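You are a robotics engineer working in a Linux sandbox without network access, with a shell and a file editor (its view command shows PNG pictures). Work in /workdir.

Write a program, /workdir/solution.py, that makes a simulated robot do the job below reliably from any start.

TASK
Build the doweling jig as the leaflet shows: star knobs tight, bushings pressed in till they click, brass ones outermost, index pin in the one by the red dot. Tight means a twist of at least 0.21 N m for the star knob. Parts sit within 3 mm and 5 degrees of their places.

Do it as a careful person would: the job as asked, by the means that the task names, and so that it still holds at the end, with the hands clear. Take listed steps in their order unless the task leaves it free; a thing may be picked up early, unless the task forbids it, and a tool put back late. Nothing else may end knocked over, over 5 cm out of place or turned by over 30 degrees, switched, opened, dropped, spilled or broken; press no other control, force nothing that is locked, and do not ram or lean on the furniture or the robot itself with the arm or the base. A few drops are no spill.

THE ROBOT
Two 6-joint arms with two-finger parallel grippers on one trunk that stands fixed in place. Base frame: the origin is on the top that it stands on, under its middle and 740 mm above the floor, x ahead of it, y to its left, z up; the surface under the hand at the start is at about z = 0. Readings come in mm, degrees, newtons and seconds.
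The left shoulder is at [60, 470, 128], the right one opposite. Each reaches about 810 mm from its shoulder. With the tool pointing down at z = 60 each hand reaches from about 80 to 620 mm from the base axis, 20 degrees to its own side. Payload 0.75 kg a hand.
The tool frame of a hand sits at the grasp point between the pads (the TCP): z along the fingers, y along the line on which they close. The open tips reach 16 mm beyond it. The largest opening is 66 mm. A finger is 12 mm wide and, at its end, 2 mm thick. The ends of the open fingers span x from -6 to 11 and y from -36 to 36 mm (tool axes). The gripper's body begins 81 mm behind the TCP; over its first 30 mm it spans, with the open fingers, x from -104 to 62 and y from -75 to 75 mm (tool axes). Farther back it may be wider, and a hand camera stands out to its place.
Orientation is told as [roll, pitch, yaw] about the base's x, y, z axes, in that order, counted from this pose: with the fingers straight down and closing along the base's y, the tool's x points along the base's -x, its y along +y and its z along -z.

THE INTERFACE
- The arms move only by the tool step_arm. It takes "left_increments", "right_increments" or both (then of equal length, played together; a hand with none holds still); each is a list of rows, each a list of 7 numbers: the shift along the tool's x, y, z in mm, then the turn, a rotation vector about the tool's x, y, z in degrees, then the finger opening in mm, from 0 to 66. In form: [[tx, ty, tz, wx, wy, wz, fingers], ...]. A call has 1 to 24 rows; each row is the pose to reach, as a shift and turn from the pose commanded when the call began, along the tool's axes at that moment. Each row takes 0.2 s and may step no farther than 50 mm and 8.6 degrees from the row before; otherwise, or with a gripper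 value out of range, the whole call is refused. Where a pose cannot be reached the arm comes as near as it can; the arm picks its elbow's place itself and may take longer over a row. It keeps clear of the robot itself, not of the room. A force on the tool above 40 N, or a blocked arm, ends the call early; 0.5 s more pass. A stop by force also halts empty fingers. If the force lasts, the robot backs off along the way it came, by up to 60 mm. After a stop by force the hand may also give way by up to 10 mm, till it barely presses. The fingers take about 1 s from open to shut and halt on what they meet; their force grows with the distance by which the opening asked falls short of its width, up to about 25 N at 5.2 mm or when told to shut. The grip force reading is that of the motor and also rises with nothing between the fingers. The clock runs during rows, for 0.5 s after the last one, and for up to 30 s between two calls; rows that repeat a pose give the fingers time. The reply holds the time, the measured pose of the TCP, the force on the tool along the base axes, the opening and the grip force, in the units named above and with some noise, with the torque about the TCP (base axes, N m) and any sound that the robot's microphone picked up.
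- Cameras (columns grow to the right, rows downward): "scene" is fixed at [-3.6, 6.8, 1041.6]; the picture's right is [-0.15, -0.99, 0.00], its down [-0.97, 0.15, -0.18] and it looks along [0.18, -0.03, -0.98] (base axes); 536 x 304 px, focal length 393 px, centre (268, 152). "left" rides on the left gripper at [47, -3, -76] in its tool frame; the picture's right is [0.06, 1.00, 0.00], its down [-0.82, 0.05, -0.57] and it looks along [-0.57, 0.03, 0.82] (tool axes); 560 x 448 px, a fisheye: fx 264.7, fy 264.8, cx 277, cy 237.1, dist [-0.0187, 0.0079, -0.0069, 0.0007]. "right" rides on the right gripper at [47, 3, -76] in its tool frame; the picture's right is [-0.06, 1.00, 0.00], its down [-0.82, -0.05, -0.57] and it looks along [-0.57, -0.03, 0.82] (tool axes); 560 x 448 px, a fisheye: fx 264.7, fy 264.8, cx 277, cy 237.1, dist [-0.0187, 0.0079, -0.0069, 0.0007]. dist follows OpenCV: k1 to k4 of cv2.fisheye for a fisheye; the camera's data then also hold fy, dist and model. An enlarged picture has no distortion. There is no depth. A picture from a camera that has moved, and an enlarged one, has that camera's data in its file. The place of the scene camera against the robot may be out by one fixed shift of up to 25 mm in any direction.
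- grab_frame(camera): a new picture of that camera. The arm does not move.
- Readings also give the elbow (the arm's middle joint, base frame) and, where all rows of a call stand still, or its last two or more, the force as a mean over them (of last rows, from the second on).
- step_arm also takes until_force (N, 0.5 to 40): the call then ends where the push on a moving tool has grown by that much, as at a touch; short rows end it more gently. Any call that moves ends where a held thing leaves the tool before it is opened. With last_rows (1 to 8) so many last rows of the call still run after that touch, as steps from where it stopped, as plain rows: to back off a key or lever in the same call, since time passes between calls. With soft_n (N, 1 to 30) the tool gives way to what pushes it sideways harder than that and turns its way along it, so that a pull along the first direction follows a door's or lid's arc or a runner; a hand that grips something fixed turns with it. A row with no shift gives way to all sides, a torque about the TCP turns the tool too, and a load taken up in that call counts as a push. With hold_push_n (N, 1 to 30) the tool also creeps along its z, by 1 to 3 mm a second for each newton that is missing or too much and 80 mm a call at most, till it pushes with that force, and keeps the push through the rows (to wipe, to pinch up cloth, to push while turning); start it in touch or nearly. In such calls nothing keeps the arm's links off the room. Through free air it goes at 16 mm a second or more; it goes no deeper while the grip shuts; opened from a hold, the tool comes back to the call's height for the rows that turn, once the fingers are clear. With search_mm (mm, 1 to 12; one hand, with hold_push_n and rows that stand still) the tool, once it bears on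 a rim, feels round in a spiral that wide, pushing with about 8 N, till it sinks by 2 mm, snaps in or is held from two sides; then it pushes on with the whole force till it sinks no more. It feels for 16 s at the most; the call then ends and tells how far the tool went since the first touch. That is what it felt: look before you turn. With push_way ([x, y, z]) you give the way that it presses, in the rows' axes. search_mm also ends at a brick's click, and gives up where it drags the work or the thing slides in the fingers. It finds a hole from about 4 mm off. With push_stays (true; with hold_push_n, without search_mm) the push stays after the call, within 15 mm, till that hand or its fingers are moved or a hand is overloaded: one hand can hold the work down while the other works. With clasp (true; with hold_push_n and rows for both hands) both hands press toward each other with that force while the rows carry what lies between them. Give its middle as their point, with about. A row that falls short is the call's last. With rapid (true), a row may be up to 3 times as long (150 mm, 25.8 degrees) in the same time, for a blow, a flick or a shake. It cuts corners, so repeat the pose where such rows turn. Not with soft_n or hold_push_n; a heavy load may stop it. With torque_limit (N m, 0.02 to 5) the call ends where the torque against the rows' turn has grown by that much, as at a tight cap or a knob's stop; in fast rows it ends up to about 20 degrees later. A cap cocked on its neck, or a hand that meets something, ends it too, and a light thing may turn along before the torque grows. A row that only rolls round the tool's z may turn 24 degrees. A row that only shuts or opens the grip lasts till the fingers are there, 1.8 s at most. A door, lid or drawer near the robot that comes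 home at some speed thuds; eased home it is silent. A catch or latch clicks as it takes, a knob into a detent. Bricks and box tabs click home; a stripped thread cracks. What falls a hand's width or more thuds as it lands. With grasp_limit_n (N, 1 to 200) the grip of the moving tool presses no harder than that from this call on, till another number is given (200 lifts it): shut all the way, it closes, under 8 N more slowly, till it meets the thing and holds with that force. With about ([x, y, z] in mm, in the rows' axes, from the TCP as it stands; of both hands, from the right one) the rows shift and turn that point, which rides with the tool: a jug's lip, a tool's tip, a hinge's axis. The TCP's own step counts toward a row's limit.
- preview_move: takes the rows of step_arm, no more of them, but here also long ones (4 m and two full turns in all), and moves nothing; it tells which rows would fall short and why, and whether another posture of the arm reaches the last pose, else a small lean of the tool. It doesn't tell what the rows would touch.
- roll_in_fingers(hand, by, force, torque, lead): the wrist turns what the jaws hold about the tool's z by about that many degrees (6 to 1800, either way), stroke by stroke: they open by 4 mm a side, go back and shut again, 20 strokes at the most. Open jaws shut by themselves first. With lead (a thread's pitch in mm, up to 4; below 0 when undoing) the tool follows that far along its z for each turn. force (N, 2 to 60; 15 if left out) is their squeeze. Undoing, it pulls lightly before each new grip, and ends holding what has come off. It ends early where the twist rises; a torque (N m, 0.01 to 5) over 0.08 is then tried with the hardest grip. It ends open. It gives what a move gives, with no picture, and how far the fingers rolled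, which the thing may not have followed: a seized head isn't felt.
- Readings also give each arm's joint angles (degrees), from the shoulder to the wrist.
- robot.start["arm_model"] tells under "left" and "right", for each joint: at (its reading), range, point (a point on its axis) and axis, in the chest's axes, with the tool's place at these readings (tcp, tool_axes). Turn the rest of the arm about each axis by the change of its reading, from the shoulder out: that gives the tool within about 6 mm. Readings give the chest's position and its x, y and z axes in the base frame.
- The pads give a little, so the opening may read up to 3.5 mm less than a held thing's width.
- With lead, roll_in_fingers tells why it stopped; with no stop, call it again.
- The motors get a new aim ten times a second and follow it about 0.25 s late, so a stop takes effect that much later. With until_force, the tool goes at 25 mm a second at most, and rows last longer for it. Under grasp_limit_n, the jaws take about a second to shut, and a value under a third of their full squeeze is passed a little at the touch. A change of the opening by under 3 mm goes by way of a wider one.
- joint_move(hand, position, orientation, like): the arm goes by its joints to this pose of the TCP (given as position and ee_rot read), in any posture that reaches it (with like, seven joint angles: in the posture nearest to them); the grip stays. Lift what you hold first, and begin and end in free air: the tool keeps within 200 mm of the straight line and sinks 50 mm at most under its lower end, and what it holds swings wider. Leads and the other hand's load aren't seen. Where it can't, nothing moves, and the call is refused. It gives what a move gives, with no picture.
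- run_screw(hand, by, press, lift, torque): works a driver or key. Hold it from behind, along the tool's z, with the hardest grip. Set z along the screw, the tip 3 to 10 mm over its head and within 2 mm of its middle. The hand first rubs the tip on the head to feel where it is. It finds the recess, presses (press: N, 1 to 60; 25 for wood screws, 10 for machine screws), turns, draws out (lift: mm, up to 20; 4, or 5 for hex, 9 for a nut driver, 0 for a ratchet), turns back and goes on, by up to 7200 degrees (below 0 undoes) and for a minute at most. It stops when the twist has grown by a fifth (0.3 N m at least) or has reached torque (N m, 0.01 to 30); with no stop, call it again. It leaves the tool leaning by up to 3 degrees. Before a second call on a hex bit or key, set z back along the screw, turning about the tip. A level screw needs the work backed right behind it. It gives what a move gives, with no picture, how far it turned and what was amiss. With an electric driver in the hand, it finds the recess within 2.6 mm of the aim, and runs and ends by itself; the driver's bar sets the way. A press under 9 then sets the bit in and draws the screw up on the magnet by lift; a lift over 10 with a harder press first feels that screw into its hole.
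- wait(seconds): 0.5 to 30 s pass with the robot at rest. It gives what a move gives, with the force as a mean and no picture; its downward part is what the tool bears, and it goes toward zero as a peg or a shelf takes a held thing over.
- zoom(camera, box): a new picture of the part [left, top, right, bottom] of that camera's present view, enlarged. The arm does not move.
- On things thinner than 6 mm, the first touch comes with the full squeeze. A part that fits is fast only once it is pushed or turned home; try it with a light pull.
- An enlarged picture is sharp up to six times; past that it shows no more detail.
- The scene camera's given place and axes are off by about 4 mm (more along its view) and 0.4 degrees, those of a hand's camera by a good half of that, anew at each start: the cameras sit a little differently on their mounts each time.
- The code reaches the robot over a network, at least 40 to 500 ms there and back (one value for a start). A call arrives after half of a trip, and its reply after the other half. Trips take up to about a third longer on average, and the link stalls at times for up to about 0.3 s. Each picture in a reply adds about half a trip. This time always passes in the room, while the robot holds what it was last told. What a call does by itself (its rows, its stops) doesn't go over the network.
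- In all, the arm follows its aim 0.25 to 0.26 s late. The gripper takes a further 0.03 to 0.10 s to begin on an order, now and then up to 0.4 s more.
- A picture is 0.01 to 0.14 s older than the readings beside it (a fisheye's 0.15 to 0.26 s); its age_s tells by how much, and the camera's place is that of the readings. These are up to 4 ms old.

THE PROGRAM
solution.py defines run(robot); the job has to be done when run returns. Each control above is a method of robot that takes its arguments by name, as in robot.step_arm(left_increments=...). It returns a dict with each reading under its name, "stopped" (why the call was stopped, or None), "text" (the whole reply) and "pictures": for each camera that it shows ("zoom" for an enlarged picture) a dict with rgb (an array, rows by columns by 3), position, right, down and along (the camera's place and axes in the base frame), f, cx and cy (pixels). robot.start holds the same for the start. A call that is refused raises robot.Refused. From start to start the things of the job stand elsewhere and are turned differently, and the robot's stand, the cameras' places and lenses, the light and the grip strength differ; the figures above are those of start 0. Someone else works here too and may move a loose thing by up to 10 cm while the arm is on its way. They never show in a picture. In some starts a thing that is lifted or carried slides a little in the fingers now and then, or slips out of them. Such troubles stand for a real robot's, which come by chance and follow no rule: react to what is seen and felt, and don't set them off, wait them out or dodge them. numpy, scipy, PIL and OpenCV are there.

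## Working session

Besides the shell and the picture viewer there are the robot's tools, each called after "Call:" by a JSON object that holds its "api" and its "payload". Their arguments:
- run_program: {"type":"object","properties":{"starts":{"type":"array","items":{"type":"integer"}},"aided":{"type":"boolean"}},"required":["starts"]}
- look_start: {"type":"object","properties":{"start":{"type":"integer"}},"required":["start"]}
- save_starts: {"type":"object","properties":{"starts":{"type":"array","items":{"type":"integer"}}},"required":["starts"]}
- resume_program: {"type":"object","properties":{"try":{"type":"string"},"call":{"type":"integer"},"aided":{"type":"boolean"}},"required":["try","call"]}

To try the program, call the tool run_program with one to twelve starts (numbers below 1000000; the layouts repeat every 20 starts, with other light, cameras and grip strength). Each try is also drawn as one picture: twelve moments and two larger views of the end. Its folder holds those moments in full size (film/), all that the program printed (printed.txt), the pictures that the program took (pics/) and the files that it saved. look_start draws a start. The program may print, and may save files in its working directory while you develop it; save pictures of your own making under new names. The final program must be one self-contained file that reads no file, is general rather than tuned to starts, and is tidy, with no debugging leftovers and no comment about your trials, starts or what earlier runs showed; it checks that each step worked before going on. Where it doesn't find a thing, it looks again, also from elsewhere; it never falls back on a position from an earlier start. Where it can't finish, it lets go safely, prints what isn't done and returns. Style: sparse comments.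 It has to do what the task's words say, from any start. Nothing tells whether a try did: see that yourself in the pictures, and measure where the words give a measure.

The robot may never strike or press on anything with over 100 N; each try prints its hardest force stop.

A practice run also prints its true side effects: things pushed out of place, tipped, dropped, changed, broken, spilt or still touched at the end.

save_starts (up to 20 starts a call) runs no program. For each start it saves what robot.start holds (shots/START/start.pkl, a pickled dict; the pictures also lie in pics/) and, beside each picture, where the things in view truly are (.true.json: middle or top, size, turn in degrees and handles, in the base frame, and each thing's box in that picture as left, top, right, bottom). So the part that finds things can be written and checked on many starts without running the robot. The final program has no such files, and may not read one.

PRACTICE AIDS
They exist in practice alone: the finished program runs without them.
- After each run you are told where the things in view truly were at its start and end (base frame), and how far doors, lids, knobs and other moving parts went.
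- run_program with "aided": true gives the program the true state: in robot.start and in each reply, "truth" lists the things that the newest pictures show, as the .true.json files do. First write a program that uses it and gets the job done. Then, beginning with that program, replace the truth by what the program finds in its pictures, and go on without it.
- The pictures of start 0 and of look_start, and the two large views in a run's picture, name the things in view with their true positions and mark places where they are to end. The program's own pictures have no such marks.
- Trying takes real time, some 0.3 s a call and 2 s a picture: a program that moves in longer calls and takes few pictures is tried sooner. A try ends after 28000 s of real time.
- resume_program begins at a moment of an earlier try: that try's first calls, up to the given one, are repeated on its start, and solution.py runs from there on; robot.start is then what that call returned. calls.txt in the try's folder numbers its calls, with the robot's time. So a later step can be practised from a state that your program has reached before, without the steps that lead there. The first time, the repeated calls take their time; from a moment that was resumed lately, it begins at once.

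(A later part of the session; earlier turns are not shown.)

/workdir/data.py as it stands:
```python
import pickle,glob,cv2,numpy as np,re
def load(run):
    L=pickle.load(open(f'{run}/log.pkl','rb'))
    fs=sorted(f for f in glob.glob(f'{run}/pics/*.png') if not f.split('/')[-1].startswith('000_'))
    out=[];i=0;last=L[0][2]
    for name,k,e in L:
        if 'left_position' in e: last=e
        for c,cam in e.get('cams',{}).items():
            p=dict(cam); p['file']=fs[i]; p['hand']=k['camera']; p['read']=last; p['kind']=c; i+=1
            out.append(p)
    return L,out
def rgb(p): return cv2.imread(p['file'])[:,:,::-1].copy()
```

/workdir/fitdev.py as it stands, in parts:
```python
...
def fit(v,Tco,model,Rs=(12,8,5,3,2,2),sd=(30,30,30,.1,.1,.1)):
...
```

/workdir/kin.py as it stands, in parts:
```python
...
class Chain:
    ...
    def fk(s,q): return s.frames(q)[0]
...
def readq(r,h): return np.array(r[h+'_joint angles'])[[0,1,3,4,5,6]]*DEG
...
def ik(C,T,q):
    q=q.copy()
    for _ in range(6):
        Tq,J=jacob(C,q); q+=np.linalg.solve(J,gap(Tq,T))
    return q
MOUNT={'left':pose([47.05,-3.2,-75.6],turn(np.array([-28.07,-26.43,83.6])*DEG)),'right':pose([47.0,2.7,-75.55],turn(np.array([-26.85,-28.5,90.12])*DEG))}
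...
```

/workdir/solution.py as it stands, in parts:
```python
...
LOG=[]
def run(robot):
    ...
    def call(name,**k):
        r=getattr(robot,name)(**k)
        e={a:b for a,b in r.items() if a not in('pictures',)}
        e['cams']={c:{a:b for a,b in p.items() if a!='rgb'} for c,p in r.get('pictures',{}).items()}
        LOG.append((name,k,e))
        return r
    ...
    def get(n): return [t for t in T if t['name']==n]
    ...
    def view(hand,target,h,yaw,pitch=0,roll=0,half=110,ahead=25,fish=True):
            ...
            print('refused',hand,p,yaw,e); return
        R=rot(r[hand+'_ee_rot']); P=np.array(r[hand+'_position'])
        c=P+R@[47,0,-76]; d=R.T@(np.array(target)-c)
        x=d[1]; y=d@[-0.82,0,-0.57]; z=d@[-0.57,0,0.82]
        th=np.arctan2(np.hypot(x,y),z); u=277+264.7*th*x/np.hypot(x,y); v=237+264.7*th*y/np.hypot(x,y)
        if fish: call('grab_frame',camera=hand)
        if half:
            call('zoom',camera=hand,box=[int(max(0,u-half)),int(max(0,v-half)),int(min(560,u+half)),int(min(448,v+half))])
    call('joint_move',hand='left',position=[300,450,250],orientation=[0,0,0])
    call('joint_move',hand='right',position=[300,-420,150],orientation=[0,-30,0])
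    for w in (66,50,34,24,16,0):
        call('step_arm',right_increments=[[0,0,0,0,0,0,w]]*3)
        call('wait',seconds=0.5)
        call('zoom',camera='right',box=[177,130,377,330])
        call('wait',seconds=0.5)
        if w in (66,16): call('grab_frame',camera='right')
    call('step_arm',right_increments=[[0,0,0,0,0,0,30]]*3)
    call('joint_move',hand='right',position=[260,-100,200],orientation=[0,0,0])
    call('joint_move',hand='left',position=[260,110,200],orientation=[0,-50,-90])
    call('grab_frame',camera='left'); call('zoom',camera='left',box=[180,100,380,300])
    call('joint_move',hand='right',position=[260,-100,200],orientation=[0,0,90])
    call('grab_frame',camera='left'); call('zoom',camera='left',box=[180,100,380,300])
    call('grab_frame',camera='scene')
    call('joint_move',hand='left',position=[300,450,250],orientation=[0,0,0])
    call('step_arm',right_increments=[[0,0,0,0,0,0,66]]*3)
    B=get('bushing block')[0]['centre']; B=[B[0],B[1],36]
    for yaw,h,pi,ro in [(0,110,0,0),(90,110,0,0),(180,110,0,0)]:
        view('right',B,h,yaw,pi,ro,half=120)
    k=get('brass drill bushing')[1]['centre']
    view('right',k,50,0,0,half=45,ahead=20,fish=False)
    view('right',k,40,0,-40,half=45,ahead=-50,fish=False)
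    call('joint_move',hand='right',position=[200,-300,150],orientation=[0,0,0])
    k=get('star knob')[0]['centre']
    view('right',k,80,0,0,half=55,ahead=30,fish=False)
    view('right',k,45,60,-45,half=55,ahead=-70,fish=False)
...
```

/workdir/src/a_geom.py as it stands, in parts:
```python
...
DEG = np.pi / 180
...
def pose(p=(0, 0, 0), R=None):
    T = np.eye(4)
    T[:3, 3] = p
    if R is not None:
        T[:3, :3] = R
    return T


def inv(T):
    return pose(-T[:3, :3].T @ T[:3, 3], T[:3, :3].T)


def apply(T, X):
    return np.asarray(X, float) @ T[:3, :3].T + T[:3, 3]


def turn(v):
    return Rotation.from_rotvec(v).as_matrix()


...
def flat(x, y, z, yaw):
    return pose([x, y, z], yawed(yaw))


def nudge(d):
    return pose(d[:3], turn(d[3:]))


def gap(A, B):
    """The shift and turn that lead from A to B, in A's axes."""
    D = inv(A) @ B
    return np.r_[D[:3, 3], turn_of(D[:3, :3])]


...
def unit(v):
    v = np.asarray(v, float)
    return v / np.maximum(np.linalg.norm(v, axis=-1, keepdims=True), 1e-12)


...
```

```bash
cd /workdir; python3 - <<'E'
s=open('solution.py').read()
i=s.index("    call('joint_move',hand='left',position=[300,450,250]")
s=s[:i]+'''    call('joint_move',hand='left',position=[300,450,250],orientation=[0,0,0])
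    call('joint_move',hand='right',position=[300,-450,250],orientation=[0,0,0])
    B=get('bushing block')[0]['centre']; F=get('beech jig fence')[0]['centre']; Pl=get('drilled jig plate')[0]['centre']
    for hand,sg,objs in (('right',-1,[B,F]),('left',1,[Pl,F])):
        n=0
        while n<32:
            o=np.array(objs[n%2][:2]); p=o+rng.uniform(-170,170,2); z=rng.uniform(110,220)
            d=np.hypot(p[0]-60,p[1]-sg*470)
            if d<230 or d>560 or p[0]>370 or np.hypot(*p)<190 or p[0]<60: continue
            yaw=np.degrees(np.arctan2(*(o-p)[::-1]))+rng.uniform(-30,30)
            if np.hypot(*(o-p))<60: yaw=rng.uniform(-180,180)
            tilt=rng.uniform(-12,12,2)*(n%3==0)
            try: call('joint_move',hand=hand,position=[float(p[0]),float(p[1]),z],orientation=[float(tilt[0]),float(tilt[1]),float(yaw)])
            except robot.Refused: continue
            call('wait',seconds=0.5)
            call('grab_frame',camera=hand); n+=1
        call('joint_move',hand=hand,position=[300,sg*450,250],orientation=[0,0,0])
    pickle.dump(LOG,open('log.pkl','wb'))
'''
open('solution.py','w').write(s)
E
```

```text
(no output)
```

Call:
{"api": "run_program", "payload": {"starts": [12,2,11,32,34], "aided": true}}

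```text
start 12: the program ran to its end; ended at 264 s after 197 calls; force stops 1, the hardest at 40 N; side effects: none; picture: runs/006_start12/film.png
truly, at the start (base frame, mm): beech jig fence middle [246.0, 57.0, 26.0], turned -87.0 degrees; drilled jig plate middle [357.0, 307.0, 16.0], turned -86.0 degrees; index pin middle [407.0, -295.0, 24.0], turned 108.0 degrees; thick washer middle [240.0, 305.0, 24.0], turned -90.0 degrees; thick washer middle [240.0, 255.0, 24.0], turned -90.0 degrees; brass drill bushing middle [323.0, -181.0, 35.0], turned -81.0 degrees; steel drill bushing middle [272.0, -189.0, 35.0], turned -81.0 degrees; steel drill bushing middle [294.0, -337.0, 35.0], turned -81.0 degrees; steel drill bushing middle [331.0, -231.0, 35.0], turned -81.0 degrees; steel drill bushing middle [287.0, -288.0, 35.0], turned -81.0 degrees; brass drill bushing middle [279.0, -238.0, 35.0], turned -81.0 degrees; star knob middle [202.0, -248.0, 12.0], turned 129.0 degrees; star knob middle [127.0, -293.0, 12.0], turned 125.0 degrees; bushing block middle [309.0, -259.0, 18.0], turned -81.0 degrees; leaflet middle [578.0, 45.0, 133.0], turned -101.0 degrees
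truly, at the end (base frame, mm): beech jig fence middle [246.0, 57.0, 26.0], turned -87.0 degrees; drilled jig plate middle [357.0, 307.0, 16.0], turned -86.0 degrees; index pin middle [407.0, -295.0, 24.0], turned 108.0 degrees; thick washer middle [240.0, 305.0, 24.0], turned -90.0 degrees; thick washer middle [240.0, 255.0, 24.0], turned -90.0 degrees; brass drill bushing middle [323.0, -181.0, 35.0], turned -81.0 degrees; steel drill bushing middle [272.0, -189.0, 35.0], turned -81.0 degrees; steel drill bushing middle [294.0, -337.0, 35.0], turned -81.0 degrees; steel drill bushing middle [331.0, -231.0, 35.0], turned -81.0 degrees; steel drill bushing middle [287.0, -288.0, 35.0], turned -81.0 degrees; brass drill bushing middle [279.0, -238.0, 35.0], turned -81.0 degrees; star knob middle [202.0, -248.0, 12.0], turned 129.0 degrees; star knob middle [127.0, -293.0, 12.0], turned 125.0 degrees; bushing block middle [309.0, -259.0, 18.0], turned -81.0 degrees

start 2: the program ran to its end; ended at 259 s after 197 calls; force stops 0; side effects: none; picture: runs/006_start2/film.png
truly, at the start (base frame, mm): beech jig fence middle [272.0, 52.0, 26.0], turned -89.0 degrees; drilled jig plate middle [365.0, 222.0, 14.0], turned -100.0 degrees; index pin middle [434.0, -247.0, 24.0], turned 72.0 degrees; thick washer middle [240.0, 305.0, 24.0], turned -90.0 degrees; thick washer middle [240.0, 255.0, 24.0], turned -90.0 degrees; brass drill bushing middle [302.0, -167.0, 35.0], turned -88.0 degrees; steel drill bushing middle [250.0, -169.0, 35.0], turned -88.0 degrees; steel drill bushing middle [256.0, -319.0, 35.0], turned -88.0 degrees; steel drill bushing middle [304.0, -217.0, 35.0], turned -88.0 degrees; steel drill bushing middle [254.0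, -269.0, 35.0], turned -88.0 degrees; brass drill bushing middle [252.0, -219.0, 35.0], turned -88.0 degrees; star knob middle [190.0, -95.0, 12.0], turned -148.0 degrees; star knob middle [50.0, -180.0, 12.0], turned -82.0 degrees; leaflet middle [560.0, 102.0, 133.0], turned -88.0 degrees; bushing block middle [279.0, -243.0, 18.0], turned -88.0 degrees
truly, at the end (base frame, mm): beech jig fence middle [272.0, 52.0, 26.0], turned -89.0 degrees; drilled jig plate middle [365.0, 222.0, 14.0], turned -100.0 degrees; index pin middle [434.0, -247.0, 24.0], turned 72.0 degrees; thick washer middle [240.0, 305.0, 24.0], turned -90.0 degrees; thick washer middle [240.0, 255.0, 24.0], turned -90.0 degrees; brass drill bushing middle [302.0, -167.0, 35.0], turned -88.0 degrees; steel drill bushing middle [250.0, -169.0, 35.0], turned -88.0 degrees; steel drill bushing middle [256.0, -319.0, 35.0], turned -88.0 degrees; steel drill bushing middle [304.0, -217.0, 35.0], turned -88.0 degrees; steel drill bushing middle [254.0, -269.0, 35.0], turned -88.0 degrees; brass drill bushing middle [252.0, -219.0, 35.0], turned -88.0 degrees; star knob middle [190.0, -95.0, 12.0], turned -148.0 degrees; star knob middle [50.0, -180.0, 12.0], turned -82.0 degrees; bushing block middle [279.0, -243.0, 18.0], turned -88.0 degrees; small primed panel middle [389.0, 750.0, 78.0], turned -90.0 degrees

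start 11: the program ran to its end; ended at 282 s after 198 calls; force stops 0; side effects: none; picture: runs/006_start11/film.png
truly, at the start (base frame, mm): beech jig fence middle [298.0, 149.0, 26.0], turned -179.0 degrees; drilled jig plate middle [319.0, 326.0, 16.0], turned -89.0 degrees; index pin middle [410.0, -148.0, 24.0], turned 26.0 degrees; thick washer middle [240.0, 305.0, 24.0], turned -90.0 degrees; thick washer middle [240.0, 255.0, 24.0], turned -90.0 degrees; brass drill bushing middle [343.0, -158.0, 35.0], turned -87.0 degrees; steel drill bushing middle [291.0, -161.0, 35.0], turned -87.0 degrees; steel drill bushing middle [299.0, -311.0, 35.0], turned -87.0 degrees; steel drill bushing middle [345.0, -208.0, 35.0], turned -87.0 degrees; steel drill bushing middle [296.0, -261.0, 35.0], turned -87.0 degrees; brass drill bushing middle [293.0, -211.0, 35.0], turned -87.0 degrees; star knob middle [185.0, -51.0, 12.0], turned -146.0 degrees; star knob middle [122.0, -124.0, 12.0], turned 168.0 degrees; bushing block middle [321.0, -234.0, 18.0], turned -87.0 degrees; leaflet middle [583.0, 135.0, 133.0], turned -80.0 degrees
truly, at the end (base frame, mm): beech jig fence middle [298.0, 149.0, 26.0], turned -179.0 degrees; drilled jig plate middle [319.0, 326.0, 16.0], turned -89.0 degrees; index pin middle [410.0, -148.0, 24.0], turned 26.0 degrees; thick washer middle [240.0, 305.0, 24.0], turned -90.0 degrees; thick washer middle [240.0, 255.0, 24.0], turned -90.0 degrees; brass drill bushing middle [343.0, -158.0, 35.0], turned -87.0 degrees; steel drill bushing middle [291.0, -161.0, 35.0], turned -87.0 degrees; steel drill bushing middle [299.0, -311.0, 35.0], turned -87.0 degrees; steel drill bushing middle [345.0, -208.0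, 35.0], turned -87.0 degrees; steel drill bushing middle [296.0, -261.0, 35.0], turned -87.0 degrees; brass drill bushing middle [293.0, -211.0, 35.0], turned -87.0 degrees; star knob middle [185.0, -51.0, 12.0], turned -146.0 degrees; star knob middle [122.0, -124.0, 12.0], turned 168.0 degrees; bushing block middle [321.0, -234.0, 18.0], turned -87.0 degrees; small primed panel middle [320.0, 750.0, 78.0], turned -90.0 degrees; small primed panel middle [389.0, 750.0, 78.0], turned -90.0 degrees

start 32: the program ran to its end; ended at 282 s after 197 calls; force stops 0; side effects: none; picture: runs/006_start32/film.png
truly, at the start (base frame, mm): beech jig fence middle [246.0, 57.0, 26.0], turned -87.0 degrees; drilled jig plate middle [357.0, 307.0, 16.0], turned -86.0 degrees; index pin middle [407.0, -295.0, 24.0], turned 108.0 degrees; thick washer middle [240.0, 305.0, 24.0], turned -90.0 degrees; thick washer middle [240.0, 255.0, 24.0], turned -90.0 degrees; brass drill bushing middle [323.0, -181.0, 35.0], turned -81.0 degrees; steel drill bushing middle [272.0, -189.0, 35.0], turned -81.0 degrees; steel drill bushing middle [294.0, -337.0, 35.0], turned -81.0 degrees; steel drill bushing middle [331.0, -231.0, 35.0], turned -81.0 degrees; steel drill bushing middle [286.0, -288.0, 35.0], turned -81.0 degrees; brass drill bushing middle [279.0, -239.0, 35.0], turned -81.0 degrees; star knob middle [202.0, -248.0, 12.0], turned 129.0 degrees; star knob middle [127.0, -293.0, 12.0], turned 125.0 degrees; bushing block middle [308.0, -259.0, 18.0], turned -81.0 degrees; leaflet middle [578.0, 45.0, 133.0], turned -101.0 degrees
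truly, at the end (base frame, mm): beech jig fence middle [246.0, 57.0, 26.0], turned -87.0 degrees; drilled jig plate middle [357.0, 307.0, 16.0], turned -86.0 degrees; index pin middle [407.0, -295.0, 24.0], turned 108.0 degrees; thick washer middle [240.0, 305.0, 24.0], turned -90.0 degrees; thick washer middle [240.0, 255.0, 24.0], turned -90.0 degrees; brass drill bushing middle [323.0, -181.0, 35.0], turned -81.0 degrees; steel drill bushing middle [272.0, -189.0, 35.0], turned -81.0 degrees; steel drill bushing middle [294.0, -337.0, 35.0], turned -81.0 degrees; steel drill bushing middle [331.0, -231.0, 35.0], turned -81.0 degrees; steel drill bushing middle [286.0, -288.0, 35.0], turned -81.0 degrees; brass drill bushing middle [279.0, -239.0, 35.0], turned -81.0 degrees; star knob middle [202.0, -248.0, 12.0], turned 129.0 degrees; star knob middle [127.0, -293.0, 12.0], turned 125.0 degrees; bushing block middle [308.0, -259.0, 18.0], turned -81.0 degrees; small primed panel middle [320.0, 750.0, 78.0], turned -90.0 degrees; small primed panel middle [390.0, 750.0, 78.0], turned -90.0 degrees

start 34: the program ran to its end; ended at 237 s after 198 calls; force stops 0; side effects: none; picture: runs/006_start34/film.png
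truly, at the start (base frame, mm): beech jig fence middle [285.0, 96.0, 26.0], turned 117.0 degrees; drilled jig plate middle [329.0, 435.0, 14.0], turned 92.0 degrees; index pin middle [465.0, -167.0, 24.0], turned 69.0 degrees; thick washer middle [240.0, 305.0, 24.0], turned -90.0 degrees; thick washer middle [240.0, 255.0, 24.0], turned -90.0 degrees; brass drill bushing middle [346.0, -159.0, 35.0], turned -100.0 degrees; steel drill bushing middle [295.0, -150.0, 35.0], turned -100.0 degrees; steel drill bushing middle [268.0, -297.0, 35.0], turned -100.0 degrees; steel drill bushing middle [337.0, -208.0, 35.0], turned -100.0 degrees; steel drill bushing middle [277.0, -248.0, 35.0], turned -100.0 degrees; brass drill bushing middle [286.0, -199.0, 35.0], turned -100.0 degrees; star knob middle [120.0, -40.0, 12.0], turned 91.0 degrees; star knob middle [125.0, -166.0, 12.0], turned 11.0 degrees; bushing block middle [307.0, -228.0, 18.0], turned -100.0 degrees; leaflet middle [562.0, 117.0, 133.0], turned -77.0 degrees
truly, at the end (base frame, mm): beech jig fence middle [285.0, 96.0, 26.0], turned 117.0 degrees; drilled jig plate middle [329.0, 435.0, 14.0], turned 92.0 degrees; index pin middle [465.0, -167.0, 24.0], turned 69.0 degrees; thick washer middle [240.0, 305.0, 24.0], turned -90.0 degrees; thick washer middle [240.0, 255.0, 24.0], turned -90.0 degrees; brass drill bushing middle [346.0, -159.0, 35.0], turned -100.0 degrees; steel drill bushing middle [295.0, -150.0, 35.0], turned -100.0 degrees; steel drill bushing middle [268.0, -297.0, 35.0], turned -100.0 degrees; steel drill bushing middle [337.0, -208.0, 35.0], turned -100.0 degrees; steel drill bushing middle [277.0, -248.0, 35.0], turned -100.0 degrees; brass drill bushing middle [286.0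, -199.0, 35.0], turned -100.0 degrees; star knob middle [120.0, -40.0, 12.0], turned 91.0 degrees; star knob middle [125.0, -166.0, 12.0], turned 11.0 degrees; bushing block middle [307.0, -228.0, 18.0], turned -100.0 degrees; small primed panel middle [320.0, 750.0, 78.0], turned -90.0 degrees; leaflet middle [562.0, 117.0, 133.0], turned -77.0 degrees
```

```bash
cd /workdir; python3 - <<'E'
import pickle
L=pickle.load(open('runs/006_start12/log.pkl','rb'))
for i,(n,k,e) in enumerate(L):
    if e.get('stopped'): print(L[i-3][1],L[i-3][2].get(k['hand']+'_joint angles'),k,e['stopped'],e[k['hand']+'_position'],e[k['hand']+'_joint angles'])
E
sed -i 's/    return Rotation.from_rotvec(v).as_matrix()/    return cv2.Rodrigues(np.asarray(v, float))[0]/' src/a_geom.py
cat > src/b_shapes.py <<'E'


# ---------------------------------------------------------------- shapes

class Shape:
    """Edges to look for and solids that hide them, in a part's own frame."""

    def __init__(self):
        self.lines, self.loops, self.barrels = [], [], []
        self.boxes, self.drums = [], []

    def box(self, lx, ly, z0, z1):
        corners = [(-lx / 2, -ly / 2), (lx / 2, -ly / 2), (lx / 2, ly / 2), (-lx / 2, ly / 2)]
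        for a, b in zip(corners, corners[1:] + corners[:1]):
            self.lines += [((*a, z1), (*b, z1)), ((*a, z0), (*b, z0)), ((*a, z0), (*a, z1))]
        self.boxes.append((np.array([-lx / 2, -ly / 2, z0]), np.array([lx / 2, ly / 2, z1])))
        return self

    def rim(self, x, y, z, r, lobes=0.0):
        self.loops.append((np.array([x, y, z], float), r, lobes))
        return self

    def lathe(self, x, y, profile):
        """A turned part, given as (radius, height) from its foot up."""
        for r, z in profile:
            self.rim(x, y, z, r)
        for (r0, z0), (r1, z1) in zip(profile, profile[1:]):
            if z1 > z0:
                self.drums.append((np.array([x, y], float), min(r0, r1), z0, z1))
            if r0 == r1:
                self.barrels.append((np.array([x, y], float), r0, z0, z1))
        return self

    def edges(self, eye, step):
        """Points and tangents about `step` mm apart, as seen from `eye`."""
        lines = list(self.lines)
        for c, r, z0, z1 in self.barrels:
            d = eye[:2] - c
            if np.linalg.norm(d) > r:
                half = np.arccos(r / np.linalg.norm(d))
                for a in np.arctan2(d[1], d[0]) + np.array([-half, half]):
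                    p = c + r * np.array([np.cos(a), np.sin(a)])
                    lines.append(((*p, z0), (*p, z1)))
        X, T = [], []
        for a, b in lines:
            a, b = np.array(a, float), np.array(b, float)
            n = max(1, int(np.linalg.norm(b - a) / step))
            X.append(a + (np.arange(n)[:, None] + 0.5) / n * (b - a))
            T.append(np.tile(unit(b - a), (n, 1)))
        for c, r, lobes in self.loops:
            n = max(12, int(2 * np.pi * r / step))
            a = np.arange(n) * 2 * np.pi / n
            out, along = np.c_[np.cos(a), np.sin(a), 0 * a], np.c_[-np.sin(a), np.cos(a), 0 * a]
            radius = (r + lobes * np.cos(6 * a))[:, None]
            X.append(c + radius * out)
            T.append(unit(radius * along - (6 * lobes * np.sin(6 * a))[:, None] * out))
        return np.vstack(X), np.vstack(T)

    def hides(self, eye, X, slack=0.15):
        """Which of the points X lie behind this shape's solids."""
        d = X - eye
        d = np.where(abs(d) < 1e-9, 1e-9, d)
        hidden = np.zeros(len(X), bool)
        for lo, hi in self.boxes:
            t0, t1 = (lo + slack - eye) / d, (hi - slack - eye) / d
            enter, leave = np.minimum(t0, t1).max(1), np.maximum(t0, t1).min(1)
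            hidden |= (enter < leave) & (enter < 1) & (leave > 0)
        for c, r, z0, z1 in self.drums:
            o = eye[:2] - c
            a, b = (d[:, :2] ** 2).sum(1), d[:, :2] @ o
            root = np.sqrt(np.maximum(b * b - a * (o @ o - (r - slack) ** 2), 0))
            t0, t1 = (z0 + slack - eye[2]) / d[:, 2], (z1 - slack - eye[2]) / d[:, 2]
            enter = np.maximum((-b - root) / a, np.minimum(t0, t1))
            leave = np.minimum((-b + root) / a, np.maximum(t0, t1))
            hidden |= (enter < leave) & (enter < 1) & (leave > 0)
        return hidden

    def extent(self):
        X = self.edges(np.array([0, 0, 1e3]), 8.0)[0]
        return X.min(0), X.max(0)


# Every part's frame sits in the middle of its top face (the fence's: of its wood).
FENCE_H, STUD_H, STUD_X = 29.0, 23.3, 108.0
PLATE_W, PLATE_H, STUD_Y, SEAT_Y = 58.0, 12.0, 11.0, -16.5
SEATS_X = (-80.0, -48.0, -16.0, 16.0, 48.0, 80.0)
DOT_X = -100.0
WASHER_H, WASHER_REST = 3.5, 26.0
KNOB_H = 24.0
BLOCK_H, HEAD_H, BUSHING_H = 36.0, 9.0, 21.0
PIN_H, PIN_HEAD_H = 47.0, 18.0
TIP_Z, TIP_X = 16.0, (9.1, -0.9)


def fence_shape():
    shape = Shape().box(259.8, 35.8, -FENCE_H, 0)
    for x in (-STUD_X, STUD_X):
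        shape.lathe(x, 0, [(3.95, 0), (3.95, STUD_H - 1), (3.05, STUD_H)])
    return shape


def plate_shape():
    shape = Shape().box(260, PLATE_W, -PLATE_H, 0).rim(DOT_X, SEAT_Y, 0, 5)
    for x in (-STUD_X, STUD_X):
        shape.rim(x, STUD_Y, 0, 4.3)
    for x in SEATS_X:
        shape.rim(x, SEAT_Y, 0, 6.1)
    return shape


def knob_shape():
    shape = Shape().rim(0, 0, 0, 14.3, 1.0).rim(0, 0, -1.5, 16.0, 1.0).rim(0, 0, -11, 16.0, 1.0)
    shape.drums.append((np.zeros(2), 14.9, -11, -1.5))
    shape.drums.append((np.zeros(2), 13.3, -11, 0))
    return shape


def finger_lines(opening, side):
    """The outline of a fingertip as its own hand's camera sees it: flank, end, inner edge."""
    y = side * opening / 2
    front, back = np.array([TIP_X[0], y, TIP_Z]), np.array([TIP_X[1], y, TIP_Z])
    heel = front + [0, side * 1.9, 0]
    flank, inner = np.array([0.197, side * 0.444, -1]), np.array([-0.349, side * 0.097, -1])
    return [(heel + 22 * flank, heel + 1.5 * flank), (front - [0.7, 0, 0], back + [0.7, 0, 0]),
            (back + 1.5 * inner, back + 35 * inner)]


def finger_shape(opening):
    shape = Shape()
    shape.lines = finger_lines(opening, -1) + finger_lines(opening, 1)
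    return shape


def behind_fingers(eye, X, opening):
    """Which points, in the tool's frame, the fingers cover."""
    rays = unit(X - eye)
    hidden = np.zeros(len(X), bool)
    for side in (-1, 1):
        inside = np.array([3, side * (opening / 2 + 3), 0]) - eye
        covered = np.ones(len(X), bool)
        for a, b in finger_lines(opening, side):
            normal = unit(np.cross(a - eye, b - eye))
            covered &= rays @ normal * np.sign(inside @ normal) > -0.006
        hidden |= covered
    return hidden


FENCE, PLATE, KNOB = fence_shape(), plate_shape(), knob_shape()
BLOCK = Shape().box(200, 100, -BLOCK_H, 0)
WASHER = Shape().lathe(0, 0, [(12, -WASHER_H), (12, 0)]).rim(0, 0, 0, 4.3)
BUSHING = Shape().lathe(0, 0, [(5.3, -BUSHING_H), (6, 1 - BUSHING_H), (6, -HEAD_H), (8.5, -HEAD_H),
                               (8.5, -0.8), (7.7, 0)]).rim(0, 0, 0, 5.0)
PIN = Shape().lathe(0, 0, [(2.9, -PIN_H), (3.95, 1.5 - PIN_H), (3.95, -PIN_HEAD_H), (7.5, -PIN_HEAD_H),
                           (7.5, -1.5), (6.0, 0)])
E
cat > src/c_view.py <<'E'


# ---------------------------------------------------------------- pictures

class View:
    """One picture with its lens."""

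    def __init__(self, picture):
        self.rgb = np.ascontiguousarray(picture["rgb"], dtype=np.uint8)
        self.h, self.w = self.rgb.shape[:2]
        U, _, Vt = np.linalg.svd(np.column_stack([picture[k] for k in ("right", "down", "along")]))
        self.stated = pose(picture["position"], U @ Vt)
        self.f = np.array([picture["f"], picture.get("fy", picture["f"])], float)
        self.c = np.array([picture["cx"], picture["cy"]], float) - 0.5
        self.dist = picture["dist"] if picture.get("model") == "fisheye" else None
        self.tones = np.sqrt(self.rgb.astype(np.float32) + 8)
        self._maps = None

    def bend(self, angle):
        a2, k = angle * angle, self.dist
        return 1 + a2 * (k[0] + a2 * (k[1] + a2 * (k[2] + a2 * k[3])))

    def project(self, X):
        if self.dist is None:
            return X[..., :2] / np.maximum(X[..., 2:], 1e-3) * self.f + self.c
        r = np.maximum(np.hypot(X[..., 0], X[..., 1]), 1e-9)
        angle = np.minimum(np.arctan2(r, X[..., 2]), 1.5)
        return X[..., :2] * (angle * self.bend(angle) / r)[..., None] * self.f + self.c

    def rays(self, uv):
        m = (np.asarray(uv, float) - self.c) / self.f
        if self.dist is None:
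            return unit(np.concatenate([m, np.ones_like(m[..., :1])], -1))
        r = np.maximum(np.linalg.norm(m, axis=-1), 1e-9)
        angle = r
        for _ in range(6):
            angle = r / self.bend(angle)
        return np.concatenate([m * (np.sin(angle) / r)[..., None], np.cos(angle)[..., None]], -1)

    def shows(self, uv, margin=4):
        inside = (uv > margin).all(-1) & (uv < [self.w - 1 - margin, self.h - 1 - margin]).all(-1)
        if self.dist is not None:
            inside &= np.linalg.norm(uv - self.c, axis=-1) < 1.02 * self.f[0]
        return inside

    def sample(self, image, uv):
        uv = uv.astype(np.float32)
        return cv2.remap(image, uv[..., 0], uv[..., 1], cv2.INTER_LINEAR, borderMode=cv2.BORDER_REPLICATE)

    def edge_maps(self):
        """How surely each pixel lies on a sharp edge, for eight directions of its normal."""
        if self._maps is None:
            fine, soft = (cv2.GaussianBlur(self.tones, (0, 0), s) for s in (0.9, 3.5))
            gx, gy = (cv2.Sobel(fine - 0.7 * soft, cv2.CV_32F, *d, scale=1 / 8) for d in ((1, 0), (0, 1)))
            xx, xy, yy = (gx * gx).sum(2), (gx * gy).sum(2), (gy * gy).sum(2)
            size = np.sqrt(xx + yy)
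            normal = np.arctan2(2 * xy, xx - yy)
            strength = size * size / (size * size + (2.5 * np.median(size) + 0.03) ** 2)
            strength *= size > 0.75 * cv2.dilate(size, np.ones((3, 3), np.uint8))
            self._maps = np.stack([strength * np.maximum(np.cos(normal - k * np.pi / 4), 0) ** 2
                                   for k in range(8)]).astype(np.float32)
        return self._maps

    def nearest_edges(self, uv, normal, reach):
        """Offset, contrast and polarity of the best edge within `reach` pixels along each normal."""
        s = np.arange(-reach - 2, reach + 2.01, 0.5)
        along = normal[:, ::-1] * [-1, 1]
        grid = uv[:, None] + s[None, :, None] * normal[:, None]
        profile = sum(self.sample(self.tones, grid + k * along[:, None]) for k in (-1.2, 0, 1.2)) / 3
        slope = 2 * ndimage.gaussian_filter1d(profile, 1.4, axis=1, order=1, mode="nearest")
        size = np.linalg.norm(slope, axis=2)
        peak = (size[:, 1:-1] >= size[:, :-2]) & (size[:, 1:-1] > size[:, 2:]) & (abs(s[1:-1]) <= reach)
        merit = peak * size[:, 1:-1] / (size[:, 1:-1] + 0.5) * np.exp(-0.5 * (s[1:-1] / reach) ** 2)
        i, k = np.arange(len(uv)), merit.argmax(1) + 1
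        a, b, c = size[i, k - 1], size[i, k], size[i, k + 1]
        offset = s[k] + 0.25 * np.clip((a - c) / np.minimum(a - 2 * b + c, -1e-9), -2, 2)
        return offset, b * (merit.max(1) > 0), np.sign(slope[i, k].sum(1))


class Outline:
    """A shape's visible edges in one view, for a guess of its pose in the camera's frame."""

    def __init__(self, view, shape, T, hidden, spacing=7.0):
        eye = inv(T)[:3, 3]
        X, along = shape.edges(eye, max(spacing * np.linalg.norm(eye) / view.f[0], 0.4))
        inside = apply(T, X)
        keep = (inside[:, 2] > 10) & view.shows(view.project(inside)) & ~shape.hides(eye, X) & ~hidden(inside)
        keep &= np.linalg.norm(np.cross(unit(X - eye), along), axis=1) > 0.15
        self.X, inside = X[keep], inside[keep]
        self.uv = view.project(inside)
        t = unit(view.project(apply(T, self.X + 0.05 * along[keep])) - self.uv)
        self.normal = t[:, ::-1] * [1, -1]
        steps = np.diag([1e-2] * 3 + [1e-4] * 3)
        self.flow = np.stack([(view.project(apply(T @ nudge(d), self.X)) - self.uv) / d.sum() for d in steps], -1)
        self.J = np.einsum("ni,nij->nj", self.normal, self.flow)


def likely_poses(view, outline, T, cov, count):
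    """Tries the outline at all places that `cov` allows and gives the best few."""
    pick = slice(None, None, max(1, len(outline.uv) // 150))
    uv, normal, flow = outline.uv[pick], outline.normal[pick], outline.flow[pick]
    root = np.linalg.cholesky(cov + 1e-12 * np.eye(6))
    _, sizes, modes = np.linalg.svd((flow @ root).reshape(-1, 6) / np.sqrt(len(uv)), full_matrices=False)
    cell = max(1.0, sizes[0] / 10, sizes[2] / 2, sizes[3] / 1.2)
    axes = [np.arange(-n, n + 1) * cell / s if n else np.zeros(1)
            for s in sizes[:3] for n in [int(3 * s / cell)]]
    grid = np.stack(np.meshgrid(*axes, indexing="ij"), -1)
    moves = grid.reshape(-1, 3) @ modes[:3] @ root.T
    size = 2 * int(cell * 0.6) + 1
    maps = np.stack([cv2.dilate(m, np.ones((size, size), np.uint8)) for m in view.edge_maps()])
    maps -= maps.mean(0) * 0.8
    maps[:, [0, -1]] = maps[:, :, [0, -1]] = 0.1
    way = np.rint(np.arctan2(normal[:, 1], normal[:, 0]) / (np.pi / 8)).astype(int) % 8
    u = np.clip(np.rint(uv[:, 0] + moves @ flow[:, 0].T), 0, view.w - 1).astype(np.int32)
    v = np.clip(np.rint(uv[:, 1] + moves @ flow[:, 1].T), 0, view.h - 1).astype(np.int32)
    score = maps[way, v, u].mean(1).reshape(grid.shape[:3]) - 0.004 * (grid ** 2).sum(-1)
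    peaks = np.flatnonzero(score == ndimage.maximum_filter(score, 3, mode="nearest"))
    peaks = peaks[np.argsort(-score.ravel()[peaks])][:count]
    peaks = peaks[score.ravel()[peaks] > score.max() - 0.15]
    return [T @ nudge(moves[i]) for i in peaks], max(2.5, 1.2 * cell + sizes[3] * 1.5)


class Fit:
    """A shape pulled onto the picture's edges, held back by what was known of its pose."""

    def __init__(self, view, shape, T, prior, cov, hidden, reach):
        self.T, self.quality, self.count, self.surprise = T, 0.0, 0, 0.0
        hold = np.zeros((7, 7))
        hold[:6, :6] = np.linalg.inv(cov + 1e-12 * np.eye(6))
        hold[6, 6] = 1 / 0.25 ** 2
        for reach in [r for r in reach * 0.65 ** np.arange(8) if r > 2] + [2.0, 2.0]:
            outline = Outline(view, shape, self.T, hidden)
            if len(outline.uv) < 12:
                return
            offset, contrast, polarity = view.nearest_edges(outline.uv, outline.normal, reach)
            # The seventh unknown is how far glare moves all edges toward their dark side.
            J = np.c_[outline.J, polarity]
            trust = np.clip((contrast - 0.05) / 0.3, 0, 1) * min(1, 60 / len(J)) / 0.4 ** 2
            back, d = np.r_[gap(self.T, prior), 0], np.zeros(7)
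            for k in range(8):
                weight = trust / (1 + ((offset - J @ d) / max(0.6 * reach * 0.75 ** k, 0.7)) ** 2) ** 2
                H, b = J.T @ (weight[:, None] * J), J.T @ (weight * offset)
                d = np.linalg.solve(H + hold, b + hold @ back)
            self.T = self.T @ nudge(d[:6])
        b, glare = b - H[:, :6] @ d[:6], H[6, 6] + hold[6, 6]
        self.H = H[:6, :6] - np.outer(H[:6, 6], H[6, :6]) / glare
        self.b = b[:6] - H[:6, 6] * b[6] / glare
        self.X, self.count = outline.X, len(J)
        self.met = (abs(offset - J @ d) < 0.9) * np.clip((contrast - 0.05) / 0.15, 0, 1)
        self.quality = self.met.mean()
        back = gap(self.T, prior)
        self.surprise = back @ hold[:6, :6] @ back


def best_fit(view, shape, T, cov, hidden, spread=None):
    outline = Outline(view, shape, T, hidden)
    if len(outline.uv) < 12:
        return None
    poses, reach = likely_poses(view, outline, T, cov if spread is None else spread, 4)
    fits = [Fit(view, shape, start, T, cov, hidden, reach) for start in poses]
    return max(fits, key=lambda fit: fit.quality * min(1, fit.count / len(outline.uv)) ** 0.5 - 0.003 * fit.surprise)
E
cat > dev.py <<'E'
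import glob as _g
for _f in sorted(_g.glob('/workdir/src/[a-c]_*.py')): exec(open(_f).read())
from data import *
np.set_printoptions(suppress=True,linewidth=200,precision=2)
def mkview(p): return View(dict(p,rgb=rgb(p)))
def truth(L,name): return [t for t in L[0][2]['truth'] if t['name']==name]
def overlay(v,fits,k=1):
    im=cv2.resize(v.rgb,None,fx=k,fy=k,interpolation=cv2.INTER_CUBIC)[:,:,::-1].copy()
    for f in fits:
        if f is None or not f.count: continue
        for u,m in zip(v.project(apply(f.T,f.X)),f.met):
            cv2.circle(im,tuple(int(x) for x in np.round(((u+.5)*k-.5)*16)),14,(0,255,0) if m>.5 else (0,0,255),-1,cv2.LINE_AA,4)
    return im
def sheet(ims,nc,out='view/a.png',maxw=1700):
    h=max(i.shape[0] for i in ims); w=max(i.shape[1] for i in ims)
    ims=[cv2.copyMakeBorder(i,0,h-i.shape[0],0,w-i.shape[1],0) for i in ims]
    while len(ims)%nc: ims.append(ims[0]*0)
    m=np.vstack([np.hstack(ims[i:i+nc]) for i in range(0,len(ims),nc)]); s=min(1,maxw/m.shape[1],maxw/m.shape[0])
    cv2.imwrite(out,cv2.resize(m,None,fx=s,fy=s,interpolation=cv2.INTER_AREA))
E
cat > wide.py <<'E'
from dev import *
import kin,time,sys
from kin import Chain,ik,MOUNT,readq,gravity
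from scipy.optimize import least_squares
OUT={}
for s in (12,2,11,32,34):
    L,P=load(f'runs/006_start{s}'); st=L[0][2]
    b=truth(L,'bushing block')[0]; t=truth(L,'drilled jig plate')[0]; f=truth(L,'beech jig fence')[0]
    O={'block':(BLOCK,flat(*b['centre'][:2],36,b['yaw']),[1,1,.2,.1,.1,.5]),'plate':(PLATE,flat(*t['centre'][:2],t['centre'][2]+6,t['yaw']),[1,1,1,2,3,.5]),'fence':(FENCE,flat(*f['centre'][:2],FENCE_H,f['yaw']),[1,1,.5,.1,.1,.5])}
    M=[];ims=[];t0=time.time()
    for p in P:
        v=mkview(p); h=p['hand']; C=Chain(st['arm_model'][h],np.array([0,0,128.]))
        q=ik(C,v.stated@inv(MOUNT[h]),readq(p['read'],h)); fits=[]
        for n,(sh,T,sd) in O.items():
            Tco=inv(v.stated)@T
            if np.linalg.norm(Tco[:3,3])>420 or unit(Tco[:3,3])[2]<.65: continue
            J=np.array([gap(Tco,inv(C.fk(q+1e-4*e)@MOUNT[h])@T)/1e-4 for e in np.eye(6)]).T
            cov=J@np.diag((np.array([1,.7,.7,2.5,2.5,2.5])*DEG)**2)@J.T+np.diag((np.array(sd)*[1,1,1,DEG,DEG,DEG])**2)+np.diag([9,9,9,1e-4,1e-4,1e-4])
            hid=lambda X:behind_fingers(MOUNT[h][:3,3],apply(MOUNT[h],X),66)
            F=best_fit(v,sh,Tco,cov,hid); fits.append(F)
            if F and F.count: M.append(dict(h=h,q=q,n=n,T=F.T,H=F.H,b=F.b,quality=F.quality,count=F.count,file=p['file']))
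        ims.append(overlay(v,fits))
    print(s,len(M),np.round([m['quality'] for m in M],2),time.time()-t0)
    OUT[s]=(M,{n:o[1] for n,o in O.items()},st['arm_model'])
    if s==12: sheet(ims[::4],4)
pickle.dump(OUT,open('wide.pkl','wb'))
E
python3 wide.py
```

```text
12 71 [0.95 0.81 0.98 0.91 1.   0.85 0.95 0.87 0.96 0.9  0.98 0.74 0.97 1.   0.77 0.8  0.87 0.85 0.84 0.95 0.9  1.   0.89 0.99 0.89 0.97 0.88 0.98 0.88 0.99 0.93 0.99 0.82 0.88 0.95 0.72 0.92 0.98 0.89
 1.   0.9  0.99 0.9  0.98 0.92 0.99 0.92 0.99 0.98 0.95 0.99 1.   0.89 0.95 0.92 0.99 0.88 0.99 0.95 0.96 0.94 1.   0.96 0.97 0.91 1.   0.87 0.99 0.93 0.96 0.88] 9.385236263275146
2 106 [0.97 0.93 0.78 0.97 0.99 0.83 1.   1.   0.81 0.99 0.81 0.99 0.92 0.98 0.73 1.   0.81 1.   0.92 0.96 1.   0.82 0.98 0.91 0.79 0.99 0.89 0.91 0.96 1.   0.89 1.   0.73 0.94 0.9  0.95 0.86 1.   0.85
 0.81 0.99 0.81 0.76 0.95 0.75 0.96 0.9  1.   0.8  0.97 0.77 0.99 0.88 0.99 0.91 0.95 0.9  0.96 0.75 0.98 0.97 0.93 0.93 0.98 0.87 0.97 0.92 1.   0.89 1.   0.99 0.76 0.99 0.86 0.89 0.94 0.98 0.82
 0.99 0.96 0.87 0.86 1.   1.   0.97 0.93 1.   0.9  0.9  0.86 0.95 0.91 0.95 0.85 0.94 0.79 0.87 0.77 0.86 0.96 0.94 0.87 0.94 0.93 0.99 0.81] 13.624472618103027
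11 99 [0.94 0.85 0.88 0.99 0.94 0.99 0.88 0.97 0.88 0.99 0.91 0.85 0.98 0.92 0.99 0.96 0.9  0.85 0.95 0.9  0.96 0.93 1.   0.96 0.87 0.97 0.91 0.84 0.81 0.88 0.9  0.94 0.94 0.88 0.95 0.96 0.96 0.88 0.99
 0.94 0.76 0.82 0.98 0.89 0.69 0.79 0.9  0.89 0.84 0.82 0.87 0.73 0.85 0.87 0.87 0.87 0.99 0.8  0.92 0.85 0.84 0.83 0.85 0.75 0.89 0.9  0.94 0.87 0.99 0.84 0.87 0.88 0.85 0.92 0.86 0.93 0.89 0.92
 0.81 0.76 0.9  0.82 0.92 0.88 0.77 0.88 0.92 0.82 0.91 0.94 0.88 0.91 0.86 0.92 0.81 0.9  0.89 0.9  0.77] 12.928851842880249
32 72 [0.97 0.81 0.99 0.91 1.   0.86 0.97 0.85 0.98 0.9  0.99 0.9  0.95 0.99 0.89 0.92 0.87 0.94 0.89 0.96 0.88 1.   0.88 0.99 0.93 0.98 0.91 0.99 0.87 1.   0.92 0.99 0.89 1.   0.88 0.91 0.56 0.86 0.93
 0.73 0.94 0.84 0.98 0.85 0.91 0.9  0.91 0.86 0.98 1.   0.93 0.97 0.97 0.86 0.86 0.9  0.95 0.81 0.97 0.9  0.78 0.9  0.95 0.91 0.98 0.87 0.9  0.85 0.83 0.9  0.94 0.79] 9.689957857131958
34 66 [0.97 0.88 0.98 0.89 0.99 0.93 0.97 0.81 1.   0.9  1.   0.91 1.   0.82 1.   0.91 1.   0.81 1.   0.84 0.99 0.9  0.93 0.9  0.97 0.85 0.95 0.91 0.95 0.9  1.   0.96 0.88 0.95 0.93 0.86 1.   0.93 0.74
 0.95 0.92 0.91 0.9  0.95 0.83 0.9  0.87 0.99 0.68 0.92 0.94 0.84 1.   0.93 0.85 0.9  0.98 0.86 0.91 0.91 0.97 0.89 0.98 0.91 0.95 0.85] 9.250337362289429Traceback (most recent call last):
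  File "<stdin>", line 4, in <module>
KeyError: 'hand'
```

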